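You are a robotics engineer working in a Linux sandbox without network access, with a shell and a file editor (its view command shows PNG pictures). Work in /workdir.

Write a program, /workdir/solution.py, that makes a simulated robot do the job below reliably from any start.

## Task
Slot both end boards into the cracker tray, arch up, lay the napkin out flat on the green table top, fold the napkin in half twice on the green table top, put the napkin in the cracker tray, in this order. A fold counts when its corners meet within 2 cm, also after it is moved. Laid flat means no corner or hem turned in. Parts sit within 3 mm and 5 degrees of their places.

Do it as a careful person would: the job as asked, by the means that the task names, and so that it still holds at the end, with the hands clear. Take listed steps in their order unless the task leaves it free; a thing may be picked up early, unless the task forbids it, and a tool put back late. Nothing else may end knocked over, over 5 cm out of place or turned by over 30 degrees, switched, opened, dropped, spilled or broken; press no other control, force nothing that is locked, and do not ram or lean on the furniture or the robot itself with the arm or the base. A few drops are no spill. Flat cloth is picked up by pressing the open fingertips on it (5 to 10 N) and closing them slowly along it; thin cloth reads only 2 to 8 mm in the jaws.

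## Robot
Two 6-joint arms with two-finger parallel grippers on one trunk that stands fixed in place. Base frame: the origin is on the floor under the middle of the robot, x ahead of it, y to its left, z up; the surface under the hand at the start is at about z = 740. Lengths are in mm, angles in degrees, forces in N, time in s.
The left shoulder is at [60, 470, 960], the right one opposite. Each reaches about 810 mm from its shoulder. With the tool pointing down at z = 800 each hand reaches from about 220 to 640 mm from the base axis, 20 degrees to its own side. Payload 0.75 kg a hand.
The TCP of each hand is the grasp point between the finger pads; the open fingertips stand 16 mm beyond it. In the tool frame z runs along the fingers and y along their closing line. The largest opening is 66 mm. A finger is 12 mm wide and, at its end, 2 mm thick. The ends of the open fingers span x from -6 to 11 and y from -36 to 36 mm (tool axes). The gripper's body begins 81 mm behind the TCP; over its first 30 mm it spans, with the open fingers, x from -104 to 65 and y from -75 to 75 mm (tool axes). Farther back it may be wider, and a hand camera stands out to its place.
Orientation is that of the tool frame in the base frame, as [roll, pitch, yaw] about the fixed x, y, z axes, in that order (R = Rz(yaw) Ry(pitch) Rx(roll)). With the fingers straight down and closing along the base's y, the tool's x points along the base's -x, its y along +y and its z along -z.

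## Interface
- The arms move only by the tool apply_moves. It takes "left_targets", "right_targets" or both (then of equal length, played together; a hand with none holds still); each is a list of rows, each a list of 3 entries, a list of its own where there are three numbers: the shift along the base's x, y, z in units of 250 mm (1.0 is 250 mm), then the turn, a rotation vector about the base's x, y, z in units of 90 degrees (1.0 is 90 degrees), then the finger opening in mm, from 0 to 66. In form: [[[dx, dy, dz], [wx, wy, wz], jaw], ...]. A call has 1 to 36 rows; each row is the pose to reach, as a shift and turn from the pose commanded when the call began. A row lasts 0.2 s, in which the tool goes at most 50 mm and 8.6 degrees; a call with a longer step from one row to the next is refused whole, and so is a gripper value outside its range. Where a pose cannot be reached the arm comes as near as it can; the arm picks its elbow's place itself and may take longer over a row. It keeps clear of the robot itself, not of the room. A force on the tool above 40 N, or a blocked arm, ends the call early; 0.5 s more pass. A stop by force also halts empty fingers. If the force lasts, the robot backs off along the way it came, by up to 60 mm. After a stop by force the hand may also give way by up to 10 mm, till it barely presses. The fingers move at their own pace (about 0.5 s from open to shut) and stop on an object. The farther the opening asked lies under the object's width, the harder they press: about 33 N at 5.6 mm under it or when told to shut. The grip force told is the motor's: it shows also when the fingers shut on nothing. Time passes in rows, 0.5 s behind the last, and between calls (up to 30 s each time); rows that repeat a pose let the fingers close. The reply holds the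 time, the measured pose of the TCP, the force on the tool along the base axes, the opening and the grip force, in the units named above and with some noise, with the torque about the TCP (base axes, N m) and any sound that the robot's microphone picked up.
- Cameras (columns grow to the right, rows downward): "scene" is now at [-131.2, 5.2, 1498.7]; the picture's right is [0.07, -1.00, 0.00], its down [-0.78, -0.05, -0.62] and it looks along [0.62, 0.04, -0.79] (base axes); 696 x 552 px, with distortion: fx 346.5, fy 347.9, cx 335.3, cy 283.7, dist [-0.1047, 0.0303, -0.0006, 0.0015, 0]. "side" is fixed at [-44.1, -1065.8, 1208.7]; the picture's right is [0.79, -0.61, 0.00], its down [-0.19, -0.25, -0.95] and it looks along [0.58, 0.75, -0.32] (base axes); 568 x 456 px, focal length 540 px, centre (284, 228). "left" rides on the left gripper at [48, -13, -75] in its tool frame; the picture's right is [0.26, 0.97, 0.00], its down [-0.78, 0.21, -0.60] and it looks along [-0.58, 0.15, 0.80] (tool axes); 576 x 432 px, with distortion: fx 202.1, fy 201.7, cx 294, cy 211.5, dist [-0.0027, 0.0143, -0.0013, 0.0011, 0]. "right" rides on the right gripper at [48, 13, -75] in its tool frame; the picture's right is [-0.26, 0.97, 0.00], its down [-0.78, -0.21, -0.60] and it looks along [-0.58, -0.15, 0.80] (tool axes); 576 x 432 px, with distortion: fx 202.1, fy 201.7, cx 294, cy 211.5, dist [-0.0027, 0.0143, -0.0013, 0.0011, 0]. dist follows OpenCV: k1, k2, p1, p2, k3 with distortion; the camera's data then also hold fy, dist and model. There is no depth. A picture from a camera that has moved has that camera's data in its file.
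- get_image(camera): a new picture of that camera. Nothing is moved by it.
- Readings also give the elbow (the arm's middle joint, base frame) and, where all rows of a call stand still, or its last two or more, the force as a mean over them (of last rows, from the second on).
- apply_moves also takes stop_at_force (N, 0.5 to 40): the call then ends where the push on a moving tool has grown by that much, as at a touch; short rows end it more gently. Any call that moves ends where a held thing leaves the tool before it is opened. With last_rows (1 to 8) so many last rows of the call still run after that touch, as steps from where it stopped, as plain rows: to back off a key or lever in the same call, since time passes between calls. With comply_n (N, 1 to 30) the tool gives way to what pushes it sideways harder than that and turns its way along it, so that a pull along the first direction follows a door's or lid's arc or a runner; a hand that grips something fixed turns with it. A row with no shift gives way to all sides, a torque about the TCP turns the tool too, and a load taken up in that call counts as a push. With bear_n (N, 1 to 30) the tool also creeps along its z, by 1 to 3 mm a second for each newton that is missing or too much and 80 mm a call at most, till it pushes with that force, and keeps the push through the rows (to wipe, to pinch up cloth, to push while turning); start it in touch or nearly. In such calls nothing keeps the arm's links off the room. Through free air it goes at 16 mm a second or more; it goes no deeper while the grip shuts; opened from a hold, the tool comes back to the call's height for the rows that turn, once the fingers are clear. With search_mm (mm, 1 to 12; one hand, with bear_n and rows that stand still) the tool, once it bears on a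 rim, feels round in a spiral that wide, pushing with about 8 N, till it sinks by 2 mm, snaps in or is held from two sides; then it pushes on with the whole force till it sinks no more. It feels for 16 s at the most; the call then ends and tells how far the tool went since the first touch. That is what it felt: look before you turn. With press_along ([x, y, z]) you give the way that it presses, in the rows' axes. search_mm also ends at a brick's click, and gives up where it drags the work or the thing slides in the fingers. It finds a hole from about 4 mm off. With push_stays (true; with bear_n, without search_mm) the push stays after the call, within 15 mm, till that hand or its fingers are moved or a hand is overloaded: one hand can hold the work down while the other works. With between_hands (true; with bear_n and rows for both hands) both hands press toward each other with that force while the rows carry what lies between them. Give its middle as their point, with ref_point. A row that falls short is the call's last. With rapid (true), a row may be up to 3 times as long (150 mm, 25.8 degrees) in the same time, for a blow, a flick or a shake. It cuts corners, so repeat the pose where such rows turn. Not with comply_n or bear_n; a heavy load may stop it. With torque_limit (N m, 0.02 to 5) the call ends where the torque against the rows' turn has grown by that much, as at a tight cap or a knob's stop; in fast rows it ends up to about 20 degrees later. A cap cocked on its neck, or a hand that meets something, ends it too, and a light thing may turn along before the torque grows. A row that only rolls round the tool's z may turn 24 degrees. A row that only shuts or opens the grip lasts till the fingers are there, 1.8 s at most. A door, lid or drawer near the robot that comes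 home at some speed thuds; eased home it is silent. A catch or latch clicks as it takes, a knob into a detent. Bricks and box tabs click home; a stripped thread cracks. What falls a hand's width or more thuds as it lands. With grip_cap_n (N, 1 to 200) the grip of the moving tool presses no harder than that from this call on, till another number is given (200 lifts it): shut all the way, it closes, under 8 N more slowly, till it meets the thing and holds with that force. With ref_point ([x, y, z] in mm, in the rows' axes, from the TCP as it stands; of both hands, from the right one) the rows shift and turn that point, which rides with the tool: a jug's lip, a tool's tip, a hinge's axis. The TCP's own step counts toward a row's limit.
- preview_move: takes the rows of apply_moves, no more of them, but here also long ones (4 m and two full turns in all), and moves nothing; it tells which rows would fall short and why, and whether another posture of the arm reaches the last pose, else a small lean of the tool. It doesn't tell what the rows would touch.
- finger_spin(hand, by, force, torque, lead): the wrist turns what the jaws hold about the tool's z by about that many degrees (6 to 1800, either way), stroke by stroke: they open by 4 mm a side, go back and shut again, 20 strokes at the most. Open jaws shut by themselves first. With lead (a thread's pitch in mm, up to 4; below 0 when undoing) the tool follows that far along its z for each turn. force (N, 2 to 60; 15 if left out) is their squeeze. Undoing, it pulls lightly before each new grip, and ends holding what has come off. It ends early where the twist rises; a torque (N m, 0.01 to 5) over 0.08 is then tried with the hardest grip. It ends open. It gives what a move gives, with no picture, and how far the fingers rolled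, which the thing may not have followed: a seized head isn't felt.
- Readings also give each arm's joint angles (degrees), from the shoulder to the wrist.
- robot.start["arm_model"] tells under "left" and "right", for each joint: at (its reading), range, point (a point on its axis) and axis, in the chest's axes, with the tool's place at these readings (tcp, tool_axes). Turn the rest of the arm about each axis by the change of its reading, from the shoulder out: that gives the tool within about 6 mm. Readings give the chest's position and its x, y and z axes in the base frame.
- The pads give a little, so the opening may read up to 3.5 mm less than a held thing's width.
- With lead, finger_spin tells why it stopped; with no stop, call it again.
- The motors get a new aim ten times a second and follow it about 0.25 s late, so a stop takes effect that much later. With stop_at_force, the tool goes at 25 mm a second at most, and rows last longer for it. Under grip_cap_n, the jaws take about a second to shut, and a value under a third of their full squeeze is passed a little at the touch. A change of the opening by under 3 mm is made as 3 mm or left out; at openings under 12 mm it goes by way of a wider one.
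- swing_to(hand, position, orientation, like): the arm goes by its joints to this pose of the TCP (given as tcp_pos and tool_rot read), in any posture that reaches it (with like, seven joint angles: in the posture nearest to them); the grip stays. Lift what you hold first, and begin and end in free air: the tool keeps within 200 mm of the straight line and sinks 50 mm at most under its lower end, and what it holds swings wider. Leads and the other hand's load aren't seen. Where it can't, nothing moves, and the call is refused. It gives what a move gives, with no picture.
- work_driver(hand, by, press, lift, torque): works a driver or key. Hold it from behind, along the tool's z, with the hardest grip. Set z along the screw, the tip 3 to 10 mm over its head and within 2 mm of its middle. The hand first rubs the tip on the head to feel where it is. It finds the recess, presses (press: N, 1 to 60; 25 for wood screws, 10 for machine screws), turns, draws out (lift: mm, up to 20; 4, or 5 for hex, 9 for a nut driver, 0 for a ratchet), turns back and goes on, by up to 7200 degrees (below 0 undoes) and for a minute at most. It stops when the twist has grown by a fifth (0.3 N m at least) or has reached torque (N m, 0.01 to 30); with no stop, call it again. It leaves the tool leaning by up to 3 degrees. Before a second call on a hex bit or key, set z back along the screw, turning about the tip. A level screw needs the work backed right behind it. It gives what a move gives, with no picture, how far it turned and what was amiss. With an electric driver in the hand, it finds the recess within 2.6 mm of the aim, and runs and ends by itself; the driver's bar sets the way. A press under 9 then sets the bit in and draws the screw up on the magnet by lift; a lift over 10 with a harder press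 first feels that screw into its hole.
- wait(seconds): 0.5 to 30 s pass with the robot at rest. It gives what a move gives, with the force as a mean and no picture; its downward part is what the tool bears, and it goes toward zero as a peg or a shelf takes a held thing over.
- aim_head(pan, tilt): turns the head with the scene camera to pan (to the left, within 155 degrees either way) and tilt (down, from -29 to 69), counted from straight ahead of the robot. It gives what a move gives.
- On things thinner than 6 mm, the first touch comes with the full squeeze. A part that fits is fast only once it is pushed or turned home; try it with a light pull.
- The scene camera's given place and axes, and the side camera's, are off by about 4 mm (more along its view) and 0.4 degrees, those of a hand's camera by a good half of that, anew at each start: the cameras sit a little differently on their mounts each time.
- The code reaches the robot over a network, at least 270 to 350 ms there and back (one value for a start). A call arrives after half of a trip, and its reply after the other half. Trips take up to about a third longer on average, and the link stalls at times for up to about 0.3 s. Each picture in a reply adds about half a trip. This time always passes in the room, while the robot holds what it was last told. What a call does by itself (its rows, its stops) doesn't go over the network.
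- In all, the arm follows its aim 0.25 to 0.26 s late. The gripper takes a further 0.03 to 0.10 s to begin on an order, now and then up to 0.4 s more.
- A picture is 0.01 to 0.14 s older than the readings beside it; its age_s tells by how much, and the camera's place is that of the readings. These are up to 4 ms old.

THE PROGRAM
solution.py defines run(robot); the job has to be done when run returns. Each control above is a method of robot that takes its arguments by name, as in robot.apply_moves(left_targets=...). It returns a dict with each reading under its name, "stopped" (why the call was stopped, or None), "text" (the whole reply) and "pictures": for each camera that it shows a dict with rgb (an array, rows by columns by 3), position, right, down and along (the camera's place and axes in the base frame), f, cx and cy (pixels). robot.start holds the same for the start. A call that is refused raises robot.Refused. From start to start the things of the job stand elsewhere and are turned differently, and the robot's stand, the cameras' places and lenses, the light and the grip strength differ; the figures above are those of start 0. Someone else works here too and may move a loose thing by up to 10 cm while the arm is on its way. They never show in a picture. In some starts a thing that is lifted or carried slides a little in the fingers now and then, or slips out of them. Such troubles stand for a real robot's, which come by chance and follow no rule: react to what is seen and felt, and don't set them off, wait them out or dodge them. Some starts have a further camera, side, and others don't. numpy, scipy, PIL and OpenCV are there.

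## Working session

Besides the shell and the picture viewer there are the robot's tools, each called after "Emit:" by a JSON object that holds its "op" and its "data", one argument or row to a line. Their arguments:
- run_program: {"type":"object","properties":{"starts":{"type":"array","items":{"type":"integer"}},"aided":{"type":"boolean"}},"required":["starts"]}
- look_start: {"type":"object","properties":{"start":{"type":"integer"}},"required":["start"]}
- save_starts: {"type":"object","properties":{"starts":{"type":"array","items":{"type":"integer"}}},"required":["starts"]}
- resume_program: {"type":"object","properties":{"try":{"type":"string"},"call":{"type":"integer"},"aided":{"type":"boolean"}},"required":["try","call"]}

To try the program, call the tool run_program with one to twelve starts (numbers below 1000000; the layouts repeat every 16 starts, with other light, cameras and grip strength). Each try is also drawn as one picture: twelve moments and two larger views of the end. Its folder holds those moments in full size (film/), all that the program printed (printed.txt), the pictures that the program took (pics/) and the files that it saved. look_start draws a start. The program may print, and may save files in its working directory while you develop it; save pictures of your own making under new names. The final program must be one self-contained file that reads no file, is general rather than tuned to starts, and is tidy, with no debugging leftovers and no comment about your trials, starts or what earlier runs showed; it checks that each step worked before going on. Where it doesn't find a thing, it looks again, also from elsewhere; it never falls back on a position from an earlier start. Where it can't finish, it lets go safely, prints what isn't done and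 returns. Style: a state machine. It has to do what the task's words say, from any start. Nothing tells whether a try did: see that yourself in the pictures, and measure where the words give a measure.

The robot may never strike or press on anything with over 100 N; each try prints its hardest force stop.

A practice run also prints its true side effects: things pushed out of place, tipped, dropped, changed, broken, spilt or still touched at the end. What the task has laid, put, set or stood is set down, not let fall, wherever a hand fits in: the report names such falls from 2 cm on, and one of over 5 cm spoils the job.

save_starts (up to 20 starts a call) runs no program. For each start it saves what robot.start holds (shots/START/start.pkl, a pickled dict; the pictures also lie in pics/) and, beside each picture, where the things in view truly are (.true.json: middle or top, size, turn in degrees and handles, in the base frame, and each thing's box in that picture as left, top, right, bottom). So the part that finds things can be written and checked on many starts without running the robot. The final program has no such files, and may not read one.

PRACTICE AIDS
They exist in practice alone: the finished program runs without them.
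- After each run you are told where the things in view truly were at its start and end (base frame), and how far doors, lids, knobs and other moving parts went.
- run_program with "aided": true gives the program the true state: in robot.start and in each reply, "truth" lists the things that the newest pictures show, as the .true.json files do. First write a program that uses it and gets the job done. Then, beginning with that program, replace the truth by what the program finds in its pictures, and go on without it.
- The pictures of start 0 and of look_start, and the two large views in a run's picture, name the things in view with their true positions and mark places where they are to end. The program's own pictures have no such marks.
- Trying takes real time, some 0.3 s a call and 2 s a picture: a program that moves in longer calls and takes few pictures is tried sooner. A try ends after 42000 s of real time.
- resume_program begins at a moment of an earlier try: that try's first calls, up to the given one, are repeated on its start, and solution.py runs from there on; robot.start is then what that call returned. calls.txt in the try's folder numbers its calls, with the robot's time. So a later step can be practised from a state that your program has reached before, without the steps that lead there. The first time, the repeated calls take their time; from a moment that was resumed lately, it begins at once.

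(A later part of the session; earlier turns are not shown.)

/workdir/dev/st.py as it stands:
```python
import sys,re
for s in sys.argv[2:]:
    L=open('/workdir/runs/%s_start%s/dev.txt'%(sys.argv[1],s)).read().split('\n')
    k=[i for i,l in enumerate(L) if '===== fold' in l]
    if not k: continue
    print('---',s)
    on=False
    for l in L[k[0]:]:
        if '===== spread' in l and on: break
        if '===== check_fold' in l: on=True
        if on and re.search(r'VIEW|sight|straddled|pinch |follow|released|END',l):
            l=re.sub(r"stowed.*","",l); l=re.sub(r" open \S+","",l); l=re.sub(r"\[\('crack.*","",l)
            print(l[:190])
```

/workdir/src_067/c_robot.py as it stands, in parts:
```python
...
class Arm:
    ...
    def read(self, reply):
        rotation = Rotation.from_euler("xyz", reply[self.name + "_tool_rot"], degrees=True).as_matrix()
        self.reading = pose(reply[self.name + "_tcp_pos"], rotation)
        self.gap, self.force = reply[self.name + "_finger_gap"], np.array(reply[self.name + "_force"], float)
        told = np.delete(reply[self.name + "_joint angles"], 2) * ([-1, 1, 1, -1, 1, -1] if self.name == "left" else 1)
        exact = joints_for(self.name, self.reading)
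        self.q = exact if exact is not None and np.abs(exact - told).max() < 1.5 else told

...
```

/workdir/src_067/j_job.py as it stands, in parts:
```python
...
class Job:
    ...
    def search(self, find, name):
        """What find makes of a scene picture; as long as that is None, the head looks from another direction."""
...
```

```bash
cd /workdir; grep -n "===== aim" -A12 runs/067_start77/dev.txt | grep -v "bear" | cut -c1-210 | head -40; for s in 64 66 67 68 71 74 76 77 78 79; do grep "===== check_fold" -A2 runs/067_start$s/dev.txt | grep "cloth" | head -3| sed "s/.*len/$s len/"; done
```

```text
117:[146 t348 r2337] ===== aim
118-[146 t348 r2337] twist l [408.  38.] yaw 30 lean 0 l [408.  44.] yaw 170 lean 0
121-[153 t368 r2521] twisted (475,139,2) (445,153,1) (458,154,1) (477,140,1) top 21 open 0.27 d [ 2 13 23 24 33 35]
122-[153 t368 r2521] ===== check_fold
123-[155 t374 r2543] VIEW (475,139,2) (445,153,1) (458,154,1) (477,140,1) top 21 open 0.27 d [ 2 13 23 24 33 35] stowed False near 218.0
124-[155 t374 r2543]    cloth [[323, -45], [489, -38], [473, 149], [294, 130]] len [167. 188. 179. 177.] blunt [ 4.  7. 18. 10.] rag [2. 7. 9. 5.] area 0.27 skew -12 flaws 19.1
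125:[155 t374 r2543] ===== aim
126-[155 t374 r2543] twist l [395.  49.] yaw 75 lean 0 l [395.  49.] yaw 33 lean 0
129-[162 t390 r2649] twisted (510,93,2) (488,122,1) (500,118,1) (512,97,1) top 21 open 0.28 d [ 5 13 24 27 35 36]
130-[162 t390 r2649] ===== check_fold
131-[164 t396 r2665] VIEW (510,93,2) (488,122,1) (500,118,1) (512,97,1) top 21 open 0.28 d [ 5 13 24 27 35 36] stowed False near 218.0
132-[164 t396 r2665]    cloth [[296, -6], [449, -72], [516, 104], [345, 164]] len [166. 188. 181. 177.] blunt [ 3.  7. 19.  9.] rag [ 4.  7. 11.  5.] area 0.27 skew -13 flaws 19.0
133-[164 t396 r2665] ===== gather
134-[164 t396 r2665] gather r [428. -19.] yaw -130 lean 18 askew l [356. 138.] yaw 114 lean 15
135-[166 t403 r2682] corner [345.  164.1 745.3] -> [343.  163.9 745.3] out [-0.4  0.9]
136-[166 t403 r2682] sight [343.  163.9] 7.0 (510,93,2) (488,122,1) (500,118,1) (512,97,1) top 21 open 0.28 d [ 5 13 24 27 35 36]
64 len [176. 186. 174. 171.] blunt [ 3. 16.  1.  3.] rag [ 9. 12.  1.  5.] area 0.27 skew -8 flaws 19.0
64 len [174. 176. 180. 172.] blunt [ 3.  2. 17.  1.] rag [2. 9. 5. 1.] area 0.26 skew 17 flaws 19.1
64 len [170. 172. 184. 185.] blunt [ 0.  5.  1. 20.] rag [ 5.  2. 11.  9.] area 0.27 skew -24 flaws 19.0
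66 len [181. 167. 177. 168.] blunt [6. 4. 2. 4.] rag [3. 8. 3. 2.] area 0.26 skew 10 flaws 19.2
66 len [165. 184. 156. 170.] blunt [ 0. 15. 10.  1.] rag [20. 17. 10.  5.] area 0.24 skew -10 flaws 19.6
66 len [165. 181. 157. 171.] blunt [1. 6. 9. 1.] rag [5. 8. 6. 1.] area 0.24 skew 2 flaws 19.6
67 len [177. 184. 178. 176.] blunt [10. 19.  1.  9.] rag [10.  8.  2.  6.] area 0.27 skew -6 flaws 19.0
67 len [174. 175. 185. 173.] blunt [10.  5. 22.  2.] rag [ 5.  9. 12.  7.] area 0.26 skew 12 flaws 19.1
67 len [174. 175. 187. 175.] blunt [ 8.  2. 23.  3.] rag [ 4. 10. 14.  5.] area 0.27 skew 13 flaws 19.0
68 len [175. 171. 178. 171.] blunt [4. 2. 1. 2.] rag [6. 6. 1. 2.] area 0.26 skew 12 flaws 19.2
68 len [170. 172. 171. 173.] blunt [2. 2. 1. 3.] rag [1. 2. 2. 1.] area 0.26 skew -10 flaws 19.4
68 len [172. 174. 173. 169.] blunt [1. 2. 3. 1.] rag [5. 1. 2. 1.] area 0.26 skew -7 flaws 19.3
71 len [179. 179. 179. 171.] blunt [2. 7. 2. 1.] rag [5. 7. 1. 1.] area 0.27 skew 3 flaws 19.0
71 len [171. 183. 177. 168.] blunt [ 2.  0. 13.  1.] rag [2. 5. 9. 2.] area 0.26 skew 10 flaws 19.2
71 len [174. 179. 172. 172.] blunt [ 2.  1. 10.  1.] rag [2. 3. 8. 1.] area 0.26 skew 2 flaws 19.2
74 len [197. 188. 175. 161.] blunt [ 9. 30.  1.  6.] rag [14. 16.  5.  9.] area 0.27 skew -10 flaws 19.0
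76 len [177. 183. 171. 167.] blunt [ 2. 17.  0.  2.] rag [11. 14.  2.  3.] area 0.26 skew -10 flaws 19.2
76 len [173. 179. 172. 173.] blunt [ 4.  1. 17.  3.] rag [2. 8. 6. 2.] area 0.26 skew 17 flaws 19.2
76 len [173. 173. 163. 173.] blunt [2. 0. 5. 2.] rag [2. 2. 3. 1.] area 0.25 skew 6 flaws 19.5
77 len [183. 183. 179. 171.] blunt [ 6. 15.  5.  6.] rag [ 6. 10.  3.  7.] area 0.27 skew 16 flaws 18.9
77 len [167. 188. 179. 177.] blunt [ 4.  7. 18. 10.] rag [2. 7. 9. 5.] area 0.27 skew -12 flaws 19.1
77 len [166. 188. 181. 177.] blunt [ 3.  7. 19.  9.] rag [ 4.  7. 11.  5.] area 0.27 skew -13 flaws 19.0
78 len [181. 175. 173. 173.] blunt [11.  3.  1.  5.] rag [10.  9.  2.  5.] area 0.27 skew 13 flaws 19.1
78 len [167. 174. 166. 174.] blunt [1. 2. 2. 4.] rag [ 2. 10.  2.  1.] area 0.25 skew -3 flaws 19.5
78 len [170. 177. 168. 172.] blunt [1. 1. 2. 5.] rag [6. 9. 3. 2.] area 0.26 skew -2 flaws 19.3
79 len [177. 173. 177. 174.] blunt [2. 3. 1. 4.] rag [2. 8. 1. 2.] area 0.27 skew 11 flaws 19.1
79 len [172. 173. 168. 174.] blunt [2. 4. 3. 3.] rag [1. 2. 1. 1.] area 0.26 skew -5 flaws 19.4
79 len [172. 173. 168. 174.] blunt [3. 4. 3. 3.] rag [1. 1. 1. 1.] area 0.26 skew -5 flaws 19.4
```

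```bash
cd /workdir; cat > dev/f3.py <<'E'
import sys,re,glob,numpy as np,math
def cs(l): return np.array([[float(x) for x in m.split(',')] for m in re.findall(r'\((-?\d+,-?\d+,-?\d+)\)',l)])
def tip(l,a): return np.array([float(x) for x in re.search(a+r' tip \[([^\]]*)\]',l)[1].split()])
f=lambda v:'('+','.join('%3d'%round(x) for x in v)+')'
rows=[]
for d in sorted(glob.glob('/workdir/runs/06[57]_start*')):
    L=open(d+'/dev.txt').read().split('\n')
    for k in [i for i,l in enumerate(L) if '===== fold' in l]:
        e=next((j for j in range(k+1,len(L)) if '=====' in L[j]),len(L)); S=L[k:e]
        F=[l for l in S if '] follow' in l]; Rl=[l for l in S if '] released' in l]
        if len(F)<5 or len(Rl)<2: continue
        V=next(l for l in L[e:] if 'VIEW' in l); P=[l for l in S if '] pinch' in l][-1]; V0=[l for l in L[:k] if 'VIEW' in l][-1]; tk=[l for l in S if '] take' in l][0]
        C0=cs(V0); C1=cs(Rl[0]); C2=cs(F[3]); C4=cs(V)
        o=np.argsort(C0[:,1]); Bs,Ts=o[:2][np.argsort(C0[o[:2],0])]; Bm,Tm=o[2:][np.argsort(C0[o[2:],0])]
        def loc(p,a,b,c): # along a->b from the middle, inset toward c
            u=(b-a)[:2]; u/=np.linalg.norm(u); m=(a+b)[:2]/2; w=np.array([-u[1],u[0]]); w*=np.sign(w@(c[:2]-m)); return (p[:2]-m)@u,(p[:2]-m)@w
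        pl=loc(tip(P,'l'),C0[Bm],C0[Tm],C0[Bs]) if ' l tip' in P else (99,99); pr=loc(tip(P,'r'),C0[Bs],C0[Ts],C0[Bm]) if ' r tip' in P else (99,99)
        hs=(C1[Bs]+C1[Ts])[:2]/2; hm=(C1[Bm]+C1[Tm])[:2]/2; u=(hm-hs)/np.linalg.norm(hm-hs); w=np.array([-u[1],u[0]]); M=(hs+hm)/2
        q=lambda p:((p[:2]-M)@w,(p[:2]-M)@u)
        rows.append((np.linalg.norm((C4[Bm]-C4[Tm]-C1[Bm]+C1[Tm])[:2]),d[-2:],'pinch l',f(pl),'r',f(pr),'laid l',f(q(tip(F[2],'l'))),'r',f(q(tip(F[2],'r'))),'hem %d'%np.linalg.norm(hm-hs),'high',f(q(tip(F[3],'l'))),'z%d'%(tip(F[3],'l')[2]-740),'gap',re.search(r'l tip.*?gap ([\d.]+)',F[2])[1],re.search(r'top \d+',Rl[0])[0],re.search(r'top \d+',F[3])[0],'yaw',re.search(r'l \[[^\]]*\] yaw (\S+) lean (\d+)',tk).groups(),'split',f((C2[Bm]-C2[Tm])[:2])))
for r in sorted(rows): print('%3d'%r[0],*r[1:])
E
python3 dev/f3.py
```

```text
  3 79 pinch l ( 14, 12) r (  7, 30) laid l (153,161) r (150,-149) hem 346 high (116,-125) z67 gap 1.6 top 17 top 76 yaw ('-91', '0') split (  1,  1)
  8 68 pinch l ( 10, 25) r (  9, 21) laid l (146,149) r (150,-152) hem 344 high (119,-131) z63 gap 2.2 top 19 top 76 yaw ('-90', '5') split ( 11, 17)
 11 58 pinch l (  8, 13) r (  5, 21) laid l (155,160) r (156,-154) hem 345 high (122,-133) z67 gap 2.0 top 21 top 82 yaw ('-90', '0') split (  9, 15)
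 13 52 pinch l ( 11, 23) r ( 10, 23) laid l (148,150) r (150,-155) hem 345 high (118,-132) z64 gap 2.2 top 21 top 80 yaw ('-91', '5') split ( 12,  4)
 22 50 pinch l (  5, 16) r (  9, 21) laid l (159,156) r (159,-155) hem 344 high (126,-132) z67 gap 2.1 top 23 top 84 yaw ('-90', '10') split ( 15, 24)
 26 77 pinch l (  5, 28) r (  2, 11) laid l (144,147) r (159,-166) hem 347 high (123,-146) z70 gap 1.8 top 23 top 86 yaw ('-94', '5') split (  3,  5)
 27 53 pinch l (  9, 25) r (  8, 17) laid l (152,151) r (154,-159) hem 345 high (122,-136) z66 gap 2.2 top 22 top 82 yaw ('-91', '5') split ( 14, 29)
 29 48 pinch l (  9, 20) r ( 10, 18) laid l (152,156) r (153,-155) hem 346 high (120,-133) z68 gap 2.3 top 21 top 82 yaw ('-90', '5') split ( 16, 24)
 29 71 pinch l (  8, 25) r (  6, 20) laid l (155,152) r (153,-155) hem 344 high (118,-131) z63 gap 2.3 top 23 top 80 yaw ('-91', '5') split ( 17, 24)
 30 48 pinch l ( 13, 16) r (  6, 18) laid l (148,155) r (151,-152) hem 340 high (118,-132) z66 gap 2.1 top 23 top 81 yaw ('-93', '5') split ( 17, 27)
 31 78 pinch l (  7, 21) r ( -2, 13) laid l (149,148) r (157,-161) hem 347 high (123,-140) z68 gap 2.0 top 21 top 81 yaw ('-91', '5') split ( 14,  5)
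 31 76 pinch l ( 10, 30) r (  7, 16) laid l (151,149) r (151,-160) hem 346 high (118,-138) z67 gap 2.2 top 21 top 82 yaw ('-91', '5') split ( 15, 28)
 33 51 pinch l ( 10, 23) r (  6, 16) laid l (148,151) r (149,-155) hem 346 high (117,-135) z66 gap 2.3 top 20 top 80 yaw ('-92', '5') split ( 10, 20)
 34 64 pinch l (  9, 24) r (  7, 20) laid l (153,152) r (148,-156) hem 346 high (117,-135) z67 gap 1.9 top 21 top 81 yaw ('-90', '5') split ( 14, 27)
 34 57 pinch l (  6, 25) r ( -3, 13) laid l (159,150) r (157,-163) hem 346 high (127,-141) z66 gap 2.1 top 22 top 82 yaw ('-90', '5') split ( 20, 28)
 49 74 pinch l ( 14, 15) r (  3, 19) laid l (147,156) r (153,-158) hem 346 high (124,-135) z64 gap 1.6 top 16 top 71 yaw ('-91', '0') split ( 37, 42)
 61 67 pinch l ( 14, 24) r (  5, 14) laid l (125,155) r (149,-151) hem 332 high (115,-132) z62 gap 2.0 top 23 top 79 yaw ('-91', '5') split ( 11, 31)
104 66 pinch l ( -1, 18) r (  3, 23) laid l (159,154) r (158,-153) hem 346 high (126,-131) z65 gap 2.1 top 23 top 82 yaw ('-90', '10') split ( 46,-81)
```

```bash
cd /workdir; cat src/e_reach.py; sed -n 95,273p src/c_robot.py
```

```text
# ---------------------------------------------------------------- the table at one look, and where the hands can go

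PLATFORM_X, PLATFORM_TOP, NEAREST_TOUCH, LOW_THINGS = 176.0, 828.0, 230.0, 68.0
DOWN = [0.0, 0.0, -1.0]
WIDE_GAP, PINCH_GAP, STROKE_GAP = 66.0, 46.0, 12.0

# From the napkin's white checks to its yellow ones: how much yellower, and how much redder, they are than the table.
GINGHAM_COLOURS = ((-0.1, 0.0, 0.1, 0.3, 0.5, 0.9), (0.165, 0.215, 0.255, 0.305, 0.345, 0.385))


def tip_pose(point, yaw, lean=0.0, toward=None):
    """Like tool_pose, for the point between the fingertips."""
    return tool_pose(point, yaw, lean, toward) @ pose([-PAD_X, 0, -TIP])


def touch_pose(point, yaw, lean, toward, gap):
    """Like tool_pose, for the lowest part of the fingertips."""
    T = tool_pose((0, 0, 0), yaw, lean, toward)
    return shifted(T, point - touch_of(T, gap))


def touch_of(T, gap=0.0):
    ends = apply(T, box([-1.0, 9.4], [-gap / 2, gap / 2], [TIP]))
    return ends[ends[:, 2] < ends[:, 2].min() + 0.3].mean(axis=0)


def tip_of(T):
    return apply(T, [PAD_X, 0, TIP])


def tilt_of(T):
    """By how many degrees the fingertip on the tool's +y side stands higher than the other."""
    return math.degrees(math.asin(T[2, 1]))


def about_tips(T, swing):
    """The pose turned about its fingertips by a rotation vector."""
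    return pose(tip_of(T) + turn(swing) @ (T[:3, 3] - tip_of(T)), turn(swing) @ T[:3, :3])


def tipped(T, angle):
    """The pose with its tilt grown by this angle."""
    return about_tips(T, unit(np.cross(T[:3, 1], UP)) * angle)


def hand_points(gap):
    """Points on the outside of the hand behind the fingertips, in the tool's axes."""
    half, carriers = gap / 2, min(gap / 2 + 56, 75)
    return np.vstack([box([-8, 16], [-half - 11, half + 11], [-5]), box([-17, 23], [-half - 24, half + 24], [-30]),
                      box([-25, 31], [-carriers, 0, carriers], [-48]), box([70], [-25, 0, 25], [-72, -110]),
                      box([-35, -20, 15, 32, 47, 62], [-76, -38, 0, 38, 76], [-78]), box([-35, 62], [-76, 0, 76], [-110]),
                      box([-88, -70, -52], [-35, 0, 35], [-92]), box([-106], [-35, 0, 35], [-92, -130, -170, -215])])


def depth_in(mask):
    """For each cell, how many cells it lies inside the mask; below 0 outside."""
    return ndimage.distance_transform_edt(mask) - ndimage.distance_transform_edt(~mask)


def cloth_mask(shot, chart, z, allowed, least_wood=0.0):
    """The chart's cells that the gingham covers: its yellow checks and what is not green, wood or paper round them.

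    Sunlit white checks have the colour of wood, so a patch of that colour may be asked to have a least radius.
    """
    pixels = chart.pixels(shot, z)
    red, yellow, light = (shot.sample(image, pixels) for image in (shot.red, shot.yellow, shot.light))
    wood = cv2.GaussianBlur((red - np.interp(yellow, *GINGHAM_COLOURS)).astype(np.float32), (0, 0), 3 / chart.cell) > 0.045
    wood &= grown(grown(grown(wood & (yellow < 0.33), 2), -2 - least_wood / chart.cell), 1.5 * least_wood / chart.cell)
    paper = (yellow < -0.07) & (light > 0.8)
    paper = ndimage.binary_dilation(grown(paper & (yellow < -0.1), -9 / chart.cell), iterations=25, mask=paper)
    other = (red > 0.095) & (red < 0.46) & ~wood & ~grown(paper, 1) & (light * np.exp(red) > 0.8) & shot.clear(pixels) & allowed
    checks = other & (yellow > 0.3)
    pale = other & (red < 0.24) & (light > 0.7)
    near = 18 / chart.cell
    other = grown(grown(other, 2), -2)
    parts = patches(grown(checks & grown(pale, near), 1.9 * near) & grown(other, -2))
    if not parts:
        return None
    core = max(parts, key=lambda part: np.sum(part & checks))
    if np.sum(core & checks) * chart.cell ** 2 < 250:
        return None
    return ndimage.binary_fill_holes(grown(core, 3) & other)


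class Table:
    """The table top in a picture of the scene camera: the napkin, the free space and the height of all else.

    The top is seen from x = near on; its edge may lie nearer, hidden by the robot's platform.
    """

    def __init__(self, shot, tray):
        self.chart = chart = Chart((60, 960), (-760, 760), 2.0)
        green, top = table_region(shot, chart)
        pixels = chart.pixels(shot, TABLE_Z)
        light, self.yellow = shot.sample(shot.light, pixels), shot.sample(shot.yellow, pixels)
        self.red = shot.sample(shot.rgb[..., 0], pixels) / shot.table_rgb[0]
        lit = (green & (light > 0.8)).sum(axis=1)
        self.near = chart.x[np.argmax(lit > 0.45 * np.maximum(green.sum(axis=1), 200)), 0]
        hidden = shot.on_level(shot.pixels([[PLATFORM_X, 0, PLATFORM_TOP]]))[0, 0]
        self.edge = self.near + 8 if self.near > hidden + 18 else hidden - 12
        top &= chart.x >= self.near
        rim = apply(tray, box([-127, 127], [-130, 130], [0, 45]))
        beside = ~chart.polygon(np.vstack([rim, shot.on_level(shot.pixels(rim))]))
        self.cloth = cloth_mask(shot, chart, TABLE_Z + 1, grown(top, 12) & beside, 16.0)
        self.stowed = cloth_mask(shot, chart, TABLE_Z + 14, chart.polygon(apply(tray, box([-104, 104], [-104, 104], [0]))))
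        over = cloth_mask(shot, chart, TABLE_Z + WALL_TOP, chart.polygon(apply(tray, box([-170, 170], [-170, 170], [0]))))
        ring = chart.polygon(rim) & ~grown(chart.polygon(rim), -3)
        self.draped = over is not None and np.sum(over & ring) > 40
        free = green | ~shot.clear(pixels) | (False if self.cloth is None else grown(self.cloth, 4))
        free = grown(grown(free, 4), -4) & beside & top
        front = (chart.x < self.near + 8) & (chart.y < chart.y[top].max() - 10)
        self.berth = chart.cell * depth_in(free | front & beside)
        depth = chart.cell * ndimage.distance_transform_edt(~(free | front))
        paper = grown(grown(~free & (self.yellow < -0.09) & (light > 0.85), -3), 24)
        height = np.where(paper | ~top, np.minimum(3.3 * depth, 280), np.minimum(8 * depth, LOW_THINGS))
        height[~beside] = WALL_TOP
        along, aside = np.abs(apply(inverse(tray), chart.place(np.moveaxis(np.indices(height.shape), 0, -1)))[..., :2]).transpose(2, 0, 1)
        arch = TRAY_FLOOR + np.interp(along, [50, BOARD_HALF], [BOARD_HEIGHT, 36])
        height = np.select([(along < BOARD_HALF) & (np.abs(aside - SLOT_Y) < 4), (along < 112) & (aside < 131), (along < 129) & (aside < 132)],
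                           [arch, TRAY_FLOOR, WALL_TOP], height)
        height[chart.x < PLATFORM_X] = PLATFORM_TOP - TABLE_Z
        self.height = TABLE_Z + ndimage.maximum_filter(height, 7)

    def at(self, image, points):
        cells = np.clip(self.chart.cells(points).round().astype(int), 0, np.array(image.shape) - 1)
        return image[cells[..., 0], cells[..., 1]]

    def admits(self, T, gap):
        """Whether a hand at this pose keeps clear of the table and of what stands on it."""
        points = apply(T, hand_points(gap))
        return np.all(points[:, 2] > self.at(self.height, points) + 4)

    def crowding(self, points, margin, front):
        """By how many mm each set of points comes too near to other things, and reaches over this front line."""
        return (np.maximum(margin - self.at(self.berth, points).min(axis=-1), 0),
                np.maximum(front - points[..., 0].min(axis=-1), 0))

    def bears(self, arm, T, gap):
        """The arm's slack for setting the fingertips down in this pose; below 0 if it cannot."""
        if tip_of(T)[0] < max(NEAREST_TOUCH, self.near + 4):
            return -1.0
        slack = min(arm.slack(T), arm.slack(shifted(T, UP * 45))) - 3
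        return slack if slack < 0 or self.admits(T, gap) else -1.0

    def stances(self, arm, point, along, gap=PINCH_GAP, level=0.0):
        """(cost, pose) for both open fingertips on the table about a point, closing along a bearing."""
        found = []
        for yaw, lean in itertools.product((along + 90, along - 90), range(-45, 46, 5)):
            T = touch_pose(np.array([point[0], point[1], TABLE_Z + level]), yaw, lean, yaw, gap)
            slack = self.bears(arm, T, gap)
            if slack > 0:
                found.append(((lean / 25) ** 2 + effort(arm, T, slack), T))
        return found

    def holds(self, arm, point, yaw, last, twist):
        """(cost, pose) for the shut fingertips at a point in the air, as upright as may be, coming from the last pose."""
        found, outward = [], bearing(np.asarray(point) - SHOULDER[arm.name])
        roll, low = arm.joints(last)[5], point[2] < TABLE_Z + 25
        leans = [(0, 0, 0)] + [(0, lean, outward + side) for lean in range(8, 81, 8)
                               for side in (0, -35, 35, -70, 70, -120, 120, 180) if abs(side) < 60 or lean < 40]
        leans += [(off, lean, yaw + off + side) for lean in range(6, 49, 6) for side in (0, 180)
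                  for off in ({0, -twist, twist, -twist / 2, twist / 2} if low else (0,))]
        for off, lean, toward in leans:
            T = tip_pose(point, yaw + off, lean, toward)
            slack = arm.slack(T)
            if slack > 4 and abs(arm.joints(T)[5] - roll) < 120 and self.admits(T, PINCH_GAP if low else STROKE_GAP):
                found.append((lean / 30 + abs(off) / 40 + apart(T, last)[1] / 60 + max(14 - slack, 0) / 4
                              + 2 * (low and askew(T)), T))
        return found

    def carry(self, start, stations, twist=0.0):
        """Paths of poses from the start poses through stations (per arm: fingertip point and yaw), or None."""
        paths, last = {arm: [] for arm in start}, start
        for station in stations:
            found = best_together({arm: self.holds(arm, *station[arm], last[arm], twist) for arm in start}, 12)
            if found is None or any(arm.slack(blend(last[arm], T, part)) < 1
                                    for arm, T in found[1].items() for part in (0.25, 0.5, 0.75)):
                return None
            last = found[1]
            for arm, T in last.items():
                paths[arm].append(T)
        return paths

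    def strokes(self, arm, points, spin=0.0):
        """(cost, path) for fingertips that slide over the table through these points while they turn by this angle."""
        found, outward = [], bearing(max(np.subtract(points, SHOULDER[arm.name]), key=np.linalg.norm))
        for off, lean, side in itertools.product((0, -40, 40, -80, 80), range(0, 55, 9), (0, -45, 45, 180)):
            path, slack = [], 90.0 if lean or not side else -1.0
            for point, part in zip(points, np.linspace(-0.5, 0.5, len(points))):
                if slack > 0:
                    path.append(touch_pose(point, outward + 180 + off + part * spin, lean, outward + side, STROKE_GAP))
                    slack = min(slack, self.bears(arm, path[-1], STROKE_GAP))
            if slack > 0 and arm.follows(path):
                found.append(((lean / 25) ** 2 + (off / 90) ** 2 + max(11 - slack, 0) / 6, path))
        return found


def effort(arm, T, slack):
    """A cost for a pose near the end of the arm's reach or of its wrist's roll."""
    return max(11 - slack, 0) / 6 + (max(abs(arm.joints(T)[5]) - 100, 0) / 50) ** 2


def askew(T):
    return abs(tilt_of(T)) > 0.6


def hands_apart(poses, gap):
    if len(poses) < 2:
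        return True
    wrists = [apply(T, box([0], [0], [-115, -145, -175, -WRIST_TO_TCP])) for T in poses]
    bodies = [apply(T, hand_points(gap)) for T in poses]
    return math.dist(wrists[0][-1], wrists[1][-1]) > 185 and all(spatial.distance.cdist(a, b).min() > least for a, b, least in (
        (*bodies, 34), (wrists[0], bodies[1], 63), (wrists[1], bodies[0], 63)))


def best_together(options, gap):
    """The cheapest (cost, pose or path per arm) of each arm's options with which the hands keep apart, or None."""
    lists = [sorted(found, key=lambda option: option[0])[:24] for found in options.values()]
    for choice in sorted(itertools.product(*lists), key=lambda choice: sum(option[0] for option in choice)):
        if all(hands_apart(poses, gap) for poses in zip(*(np.reshape(option[1], (-1, 4, 4)) for option in choice))):
            return sum(option[0] for option in choice), {arm: option[1] for arm, option in zip(options, choice)}
    return None
        levers = np.array([forward(self.name, self.q + step)[:3, 3] - self.reading[:3, 3] for step in np.eye(6)])
        return forward(self.name, command_for(self.q, np.zeros(6)) - JOINT_GIVE * (levers @ self.force))

    def lead(self, rows):
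        """The poses to command for rows of (joint angles, opening), each joint led through its dead band."""
        last, commands = self.q, []
        for q, jaw in rows:
            push = np.clip(np.abs(q - last) / 0.08 - 0.5, 0, 1)
            self.side, last = self.side + push * (np.sign(q - last) - self.side), np.where(push > 0, q, last)
            commands.append((forward(self.name, command_for(q, self.side)), jaw))
        return commands

    def slack(self, T):
        """Degrees left to the nearest joint's end or the wrist's straight posture; below 0 out of reach."""
        q = joints_for(self.name, T)
        if q is None:
            return -90.0
        q = q - self.offsets
        return min(np.min(q - JOINT_LOW), np.min(JOINT_HIGH - q), q[4] - 8.0)

    def follows(self, path):
        """Whether no joint has to swing round between these poses."""
        return np.abs(np.diff([self.joints(T) for T in path], axis=0)).max(initial=0) < 75

    def nearest(self, T):
        """This pose, leaning outward as much as it takes to bring it within reach."""
        axis = -heading(bearing(T[:3, 3] - SHOULDER[self.name]) + 90)
        leaning = (pose(T[:3, 3], turn(axis * lean) @ T[:3, :3]) for lean in (0, 4, 8, -8, 14, -14, 22, 32))
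        return next((P for P in leaning if self.slack(P) > 1), T)

    def route(self, A, B):
        """Poses from A to B that turn about the vertical, the way that the wrist allows."""
        a, b = self.joints(A), self.joints(B)
        likely = (b - a) @ [1, 0, 0, -0.5, 0, -1]
        swing, poses = likely + wrap(tool_yaw(B) - tool_yaw(A) - likely), [A]
        for part in (0.2, 0.4, 0.6, 0.8):
            T = blend(A @ pose(rotation=A[:3, :3].T @ rot_z(part * swing) @ A[:3, :3]),
                      B @ pose(rotation=B[:3, :3].T @ rot_z((part - 1) * swing) @ B[:3, :3]), part)
            inward, plain = heading(bearing(SHOULDER[self.name] - T[:3, 3])), a + part * (b - a)
            nearer = (shifted(T, inward * step) for step in (0, 15, 30, 60, 90))
            poses.append(next((P for P in nearer if self.slack(P) > 1 and np.abs(self.joints(P) - plain).max() < 60),
                              forward(self.name, plain + self.offsets)))
        return poses + [B]

    def covers(self):
        """Convex hulls round the arm's links, in the base frame."""
        q = self.q + self.offsets
        upper = pose(SHOULDER[self.name], rot_z(q[0]) @ rot_y(q[1]))
        fore = upper @ pose(UPPER_ARM, rot_y(q[2]))
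        return ([apply(upper, box([-35, 35], [-55, 55], [-60, 330])),
                 apply(fore, box([-35, 35], [-50, 50], [-90, 130])), apply(fore, box([-38, 38], [-35, 35], [130, 330]))]
                + [apply(self.pose, part) for part in HAND_COVER + finger_parts(FINGER_COVER, self.gap)])


class Rig:
    """Moves the arms to true poses and takes pictures with calibrated cameras."""

    def __init__(self, robot):
        self.robot = robot
        self.left, self.right = Arm("left", robot.start), Arm("right", robot.start)
        self.head_error, self.head_doubt = np.eye(4), (5.0, 0.4)

    def call(self, control, **arguments):
        try:
            reply = getattr(self.robot, control)(**arguments)
        except self.robot.Refused as refusal:
            raise Setback(f"{control} was refused: {refusal}") from None
        if "left_tcp_pos" in reply:
            self.left.read(reply)
            self.right.read(reply)
        return reply

    def look(self, arm=None, shift=1.0, twist=0.4):
        """A picture from an arm's camera, or from the scene camera."""
        name = "scene" if arm is None else arm.name
        picture = self.call("get_image", camera=name)["pictures"][name]
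        if arm is None:
            shot = Shot(picture, Frame(camera_pose(picture) @ self.head_error, Play(*self.head_doubt)))
        else:
            hand = Frame(arm.pose, Play(shift, twist))
            shot = Shot(picture, Frame(inverse(arm.reading) @ camera_pose(picture) @ arm.mount, parent=hand))
            shot.hand = hand
            for part in finger_parts(FINGER_COVER, arm.gap):
                shot.hide(apply(arm.pose, part), 3)
        for other in (self.left, self.right):
            for part in other.covers() if other is not arm else ():
                shot.hide(part, 2)
        shot.trim_hidden()
        return shot

    def play(self, tracks, **options):
        """Runs rows (joint angles, opening) per arm, with long steps parted and in as many calls as it takes."""
        pressing, commands = "bear_n" in options, {}
        for arm in tracks:
            arm.pressing &= not pressing
            commands[arm], arm.pressing = [(arm.commanded(), arm.jaw)], pressing
        for rows in zip(*[arm.lead(rows) for arm, rows in tracks.items()]):
            count = math.ceil(max(np.max(np.divide(apart(done[-1][0], T), [48.0, 8.3]), initial=0.1)
                                  for done, (T, _) in zip(commands.values(), rows)))
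            for done, (T, jaw) in zip(commands.values(), rows):
                done += [(blend(done[-1][0], T, (k + 1) / count), jaw) for k in range(count)]
        for first in range(0, max(map(len, commands.values())) - 1, 36):
            parts = {arm: rows[first:first + 37] for arm, rows in commands.items()}
            reply = self.call("apply_moves", **options, **{arm.name + "_targets": [
                [((T[:3, 3] - start[:3, 3]) / 250).tolist(), (turn_vector(T[:3, :3] @ start[:3, :3].T) / 90).tolist(), float(jaw)]
                for T, jaw in rows] for arm, ((start, _), *rows) in parts.items()})
            for arm, rows in parts.items():
                arm.jaw = rows[-1][1]
            if reply["stopped"] or any(apart(arm.reading, rows[-1][0])[0] > 70 for arm, rows in parts.items()):
                break
        return reply

    def move(self, paths, jaw=None, speed=170.0, hold=0, by_joints=False, **options):
        """Moves arms together along paths of true poses, at this many mm a second at most."""
        paths = {arm: [arm.pose] + (path if isinstance(path, list) else [path]) for arm, path in paths.items()}
        tracks = {arm: [] for arm in paths}
        for leg in range(1, len(next(iter(paths.values())))):
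            curves = {arm: self.curve(arm, *path[leg - 1:leg + 1], by_joints) for arm, path in paths.items()}
            count = max(self.row_count(arm, curve, speed) for arm, curve in curves.items())
            for arm, curve in curves.items():
                opening = arm.jaw if jaw is None else jaw.get(arm, arm.jaw) if isinstance(jaw, dict) else jaw
                tracks[arm] += [(curve((k + 1) / count), opening) for k in range(count)]
        return self.play({arm: rows + rows[-1:] * hold for arm, rows in tracks.items()}, **options)

    @staticmethod
    def curve(arm, A, B, by_joints):
        if by_joints:
            a, b = arm.joints(A), arm.joints(B)
            return lambda part: a + part * (b - a)
        return lambda part: arm.joints(blend(A, B, part))

    @staticmethod
    def row_count(arm, curve, speed):
        poses = [forward(arm.name, curve(part)) for part in np.linspace(0, 1, 7)]
        length, angle = 6 * np.max([apart(a, b) for a, b in zip(poses, poses[1:])], axis=0)
        return max(math.ceil(length / min(speed * 0.2, 36.0)), math.ceil(angle / 6.2), 1)

    def settle(self, goals, within=1.5, tries=2):
        """Corrects the arms until they stand this close to their goals."""
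        for _ in range(tries):
            off = {arm: T for arm, T in goals.items() if np.dot(apart(arm.pose, T), [1.0, 1.5]) > within}
            if off:
                self.move(off, speed=80)

    def travel(self, goals, jaw=None, height=900.0):
        """Takes arms to poses by way of a safe height."""
        paths = {}
        for arm, goal in goals.items():
            paths[arm] = arm.route(*(self.raised(arm, T, height) for T in (arm.pose, goal))) + [goal]
        reply = self.move(paths, jaw, by_joints=True)
        for arm, goal in goals.items():
            if reply["stopped"] or apart(arm.pose, goal)[0] > 30:
                raise Setback(f"the {arm.name} arm did not arrive")

    def park(self, *arms):
        """Takes the hands up and aside, out of the scene camera's view of the table."""
        goals = {arm: tool_pose([270, 480 if arm is self.left else -520, 1080], 180) for arm in arms}
        goals = {arm: T for arm, T in goals.items() if apart(arm.pose, T)[0] > 30}
        try:
            if goals:
                self.travel(goals)
        except Setback:
            for arm in goals:
                away = unit((arm.pose[:3, 3] - (self.right if arm is self.left else self.left).pose[:3, 3]) * [0.3, 1, 0])
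                self.move({arm: [arm.nearest(shifted(arm.pose, away * step + UP * step / 3)) for step in (45, 90)]})
            for arm, T in goals.items():
                self.travel({arm: T})

    @staticmethod
    def raised(arm, T, height):
        for part in (1.0, 0.75, 0.5, 0.25):
            higher = shifted(T, UP * part * max(height - T[2, 3], 0))
            if arm.slack(higher) > 0:
                return higher
        return T

    def grip(self, arms, jaw, **options):
        """Opens or shuts the fingers where the hands stand."""
        return self.play({arm: [(arm.q, jaw)] * 2 for arm in arms}, **options)
```

```bash
cd /workdir/dev; (PX=187 O=/tmp/1.png python3 sq.py 067 74 & PX=187 O=/tmp/2.png python3 sq.py 067 70; wait; PX=187 O=/tmp/3.png python3 sq.py 067 65 & PX=187 O=/tmp/4.png python3 sq.py 067 77 205 999; wait); python3 -c "
import cv2,numpy as np
I=[cv2.imread('/tmp/%d.png'%k) for k in (1,4,2,3)]; cv2.imwrite('/workdir/v/a.png',np.vstack(I)); print([i.shape for i in I])"
```

```text
[(561, 1496, 3), (187, 1496, 3), (561, 1496, 3), (374, 1496, 3)]
```

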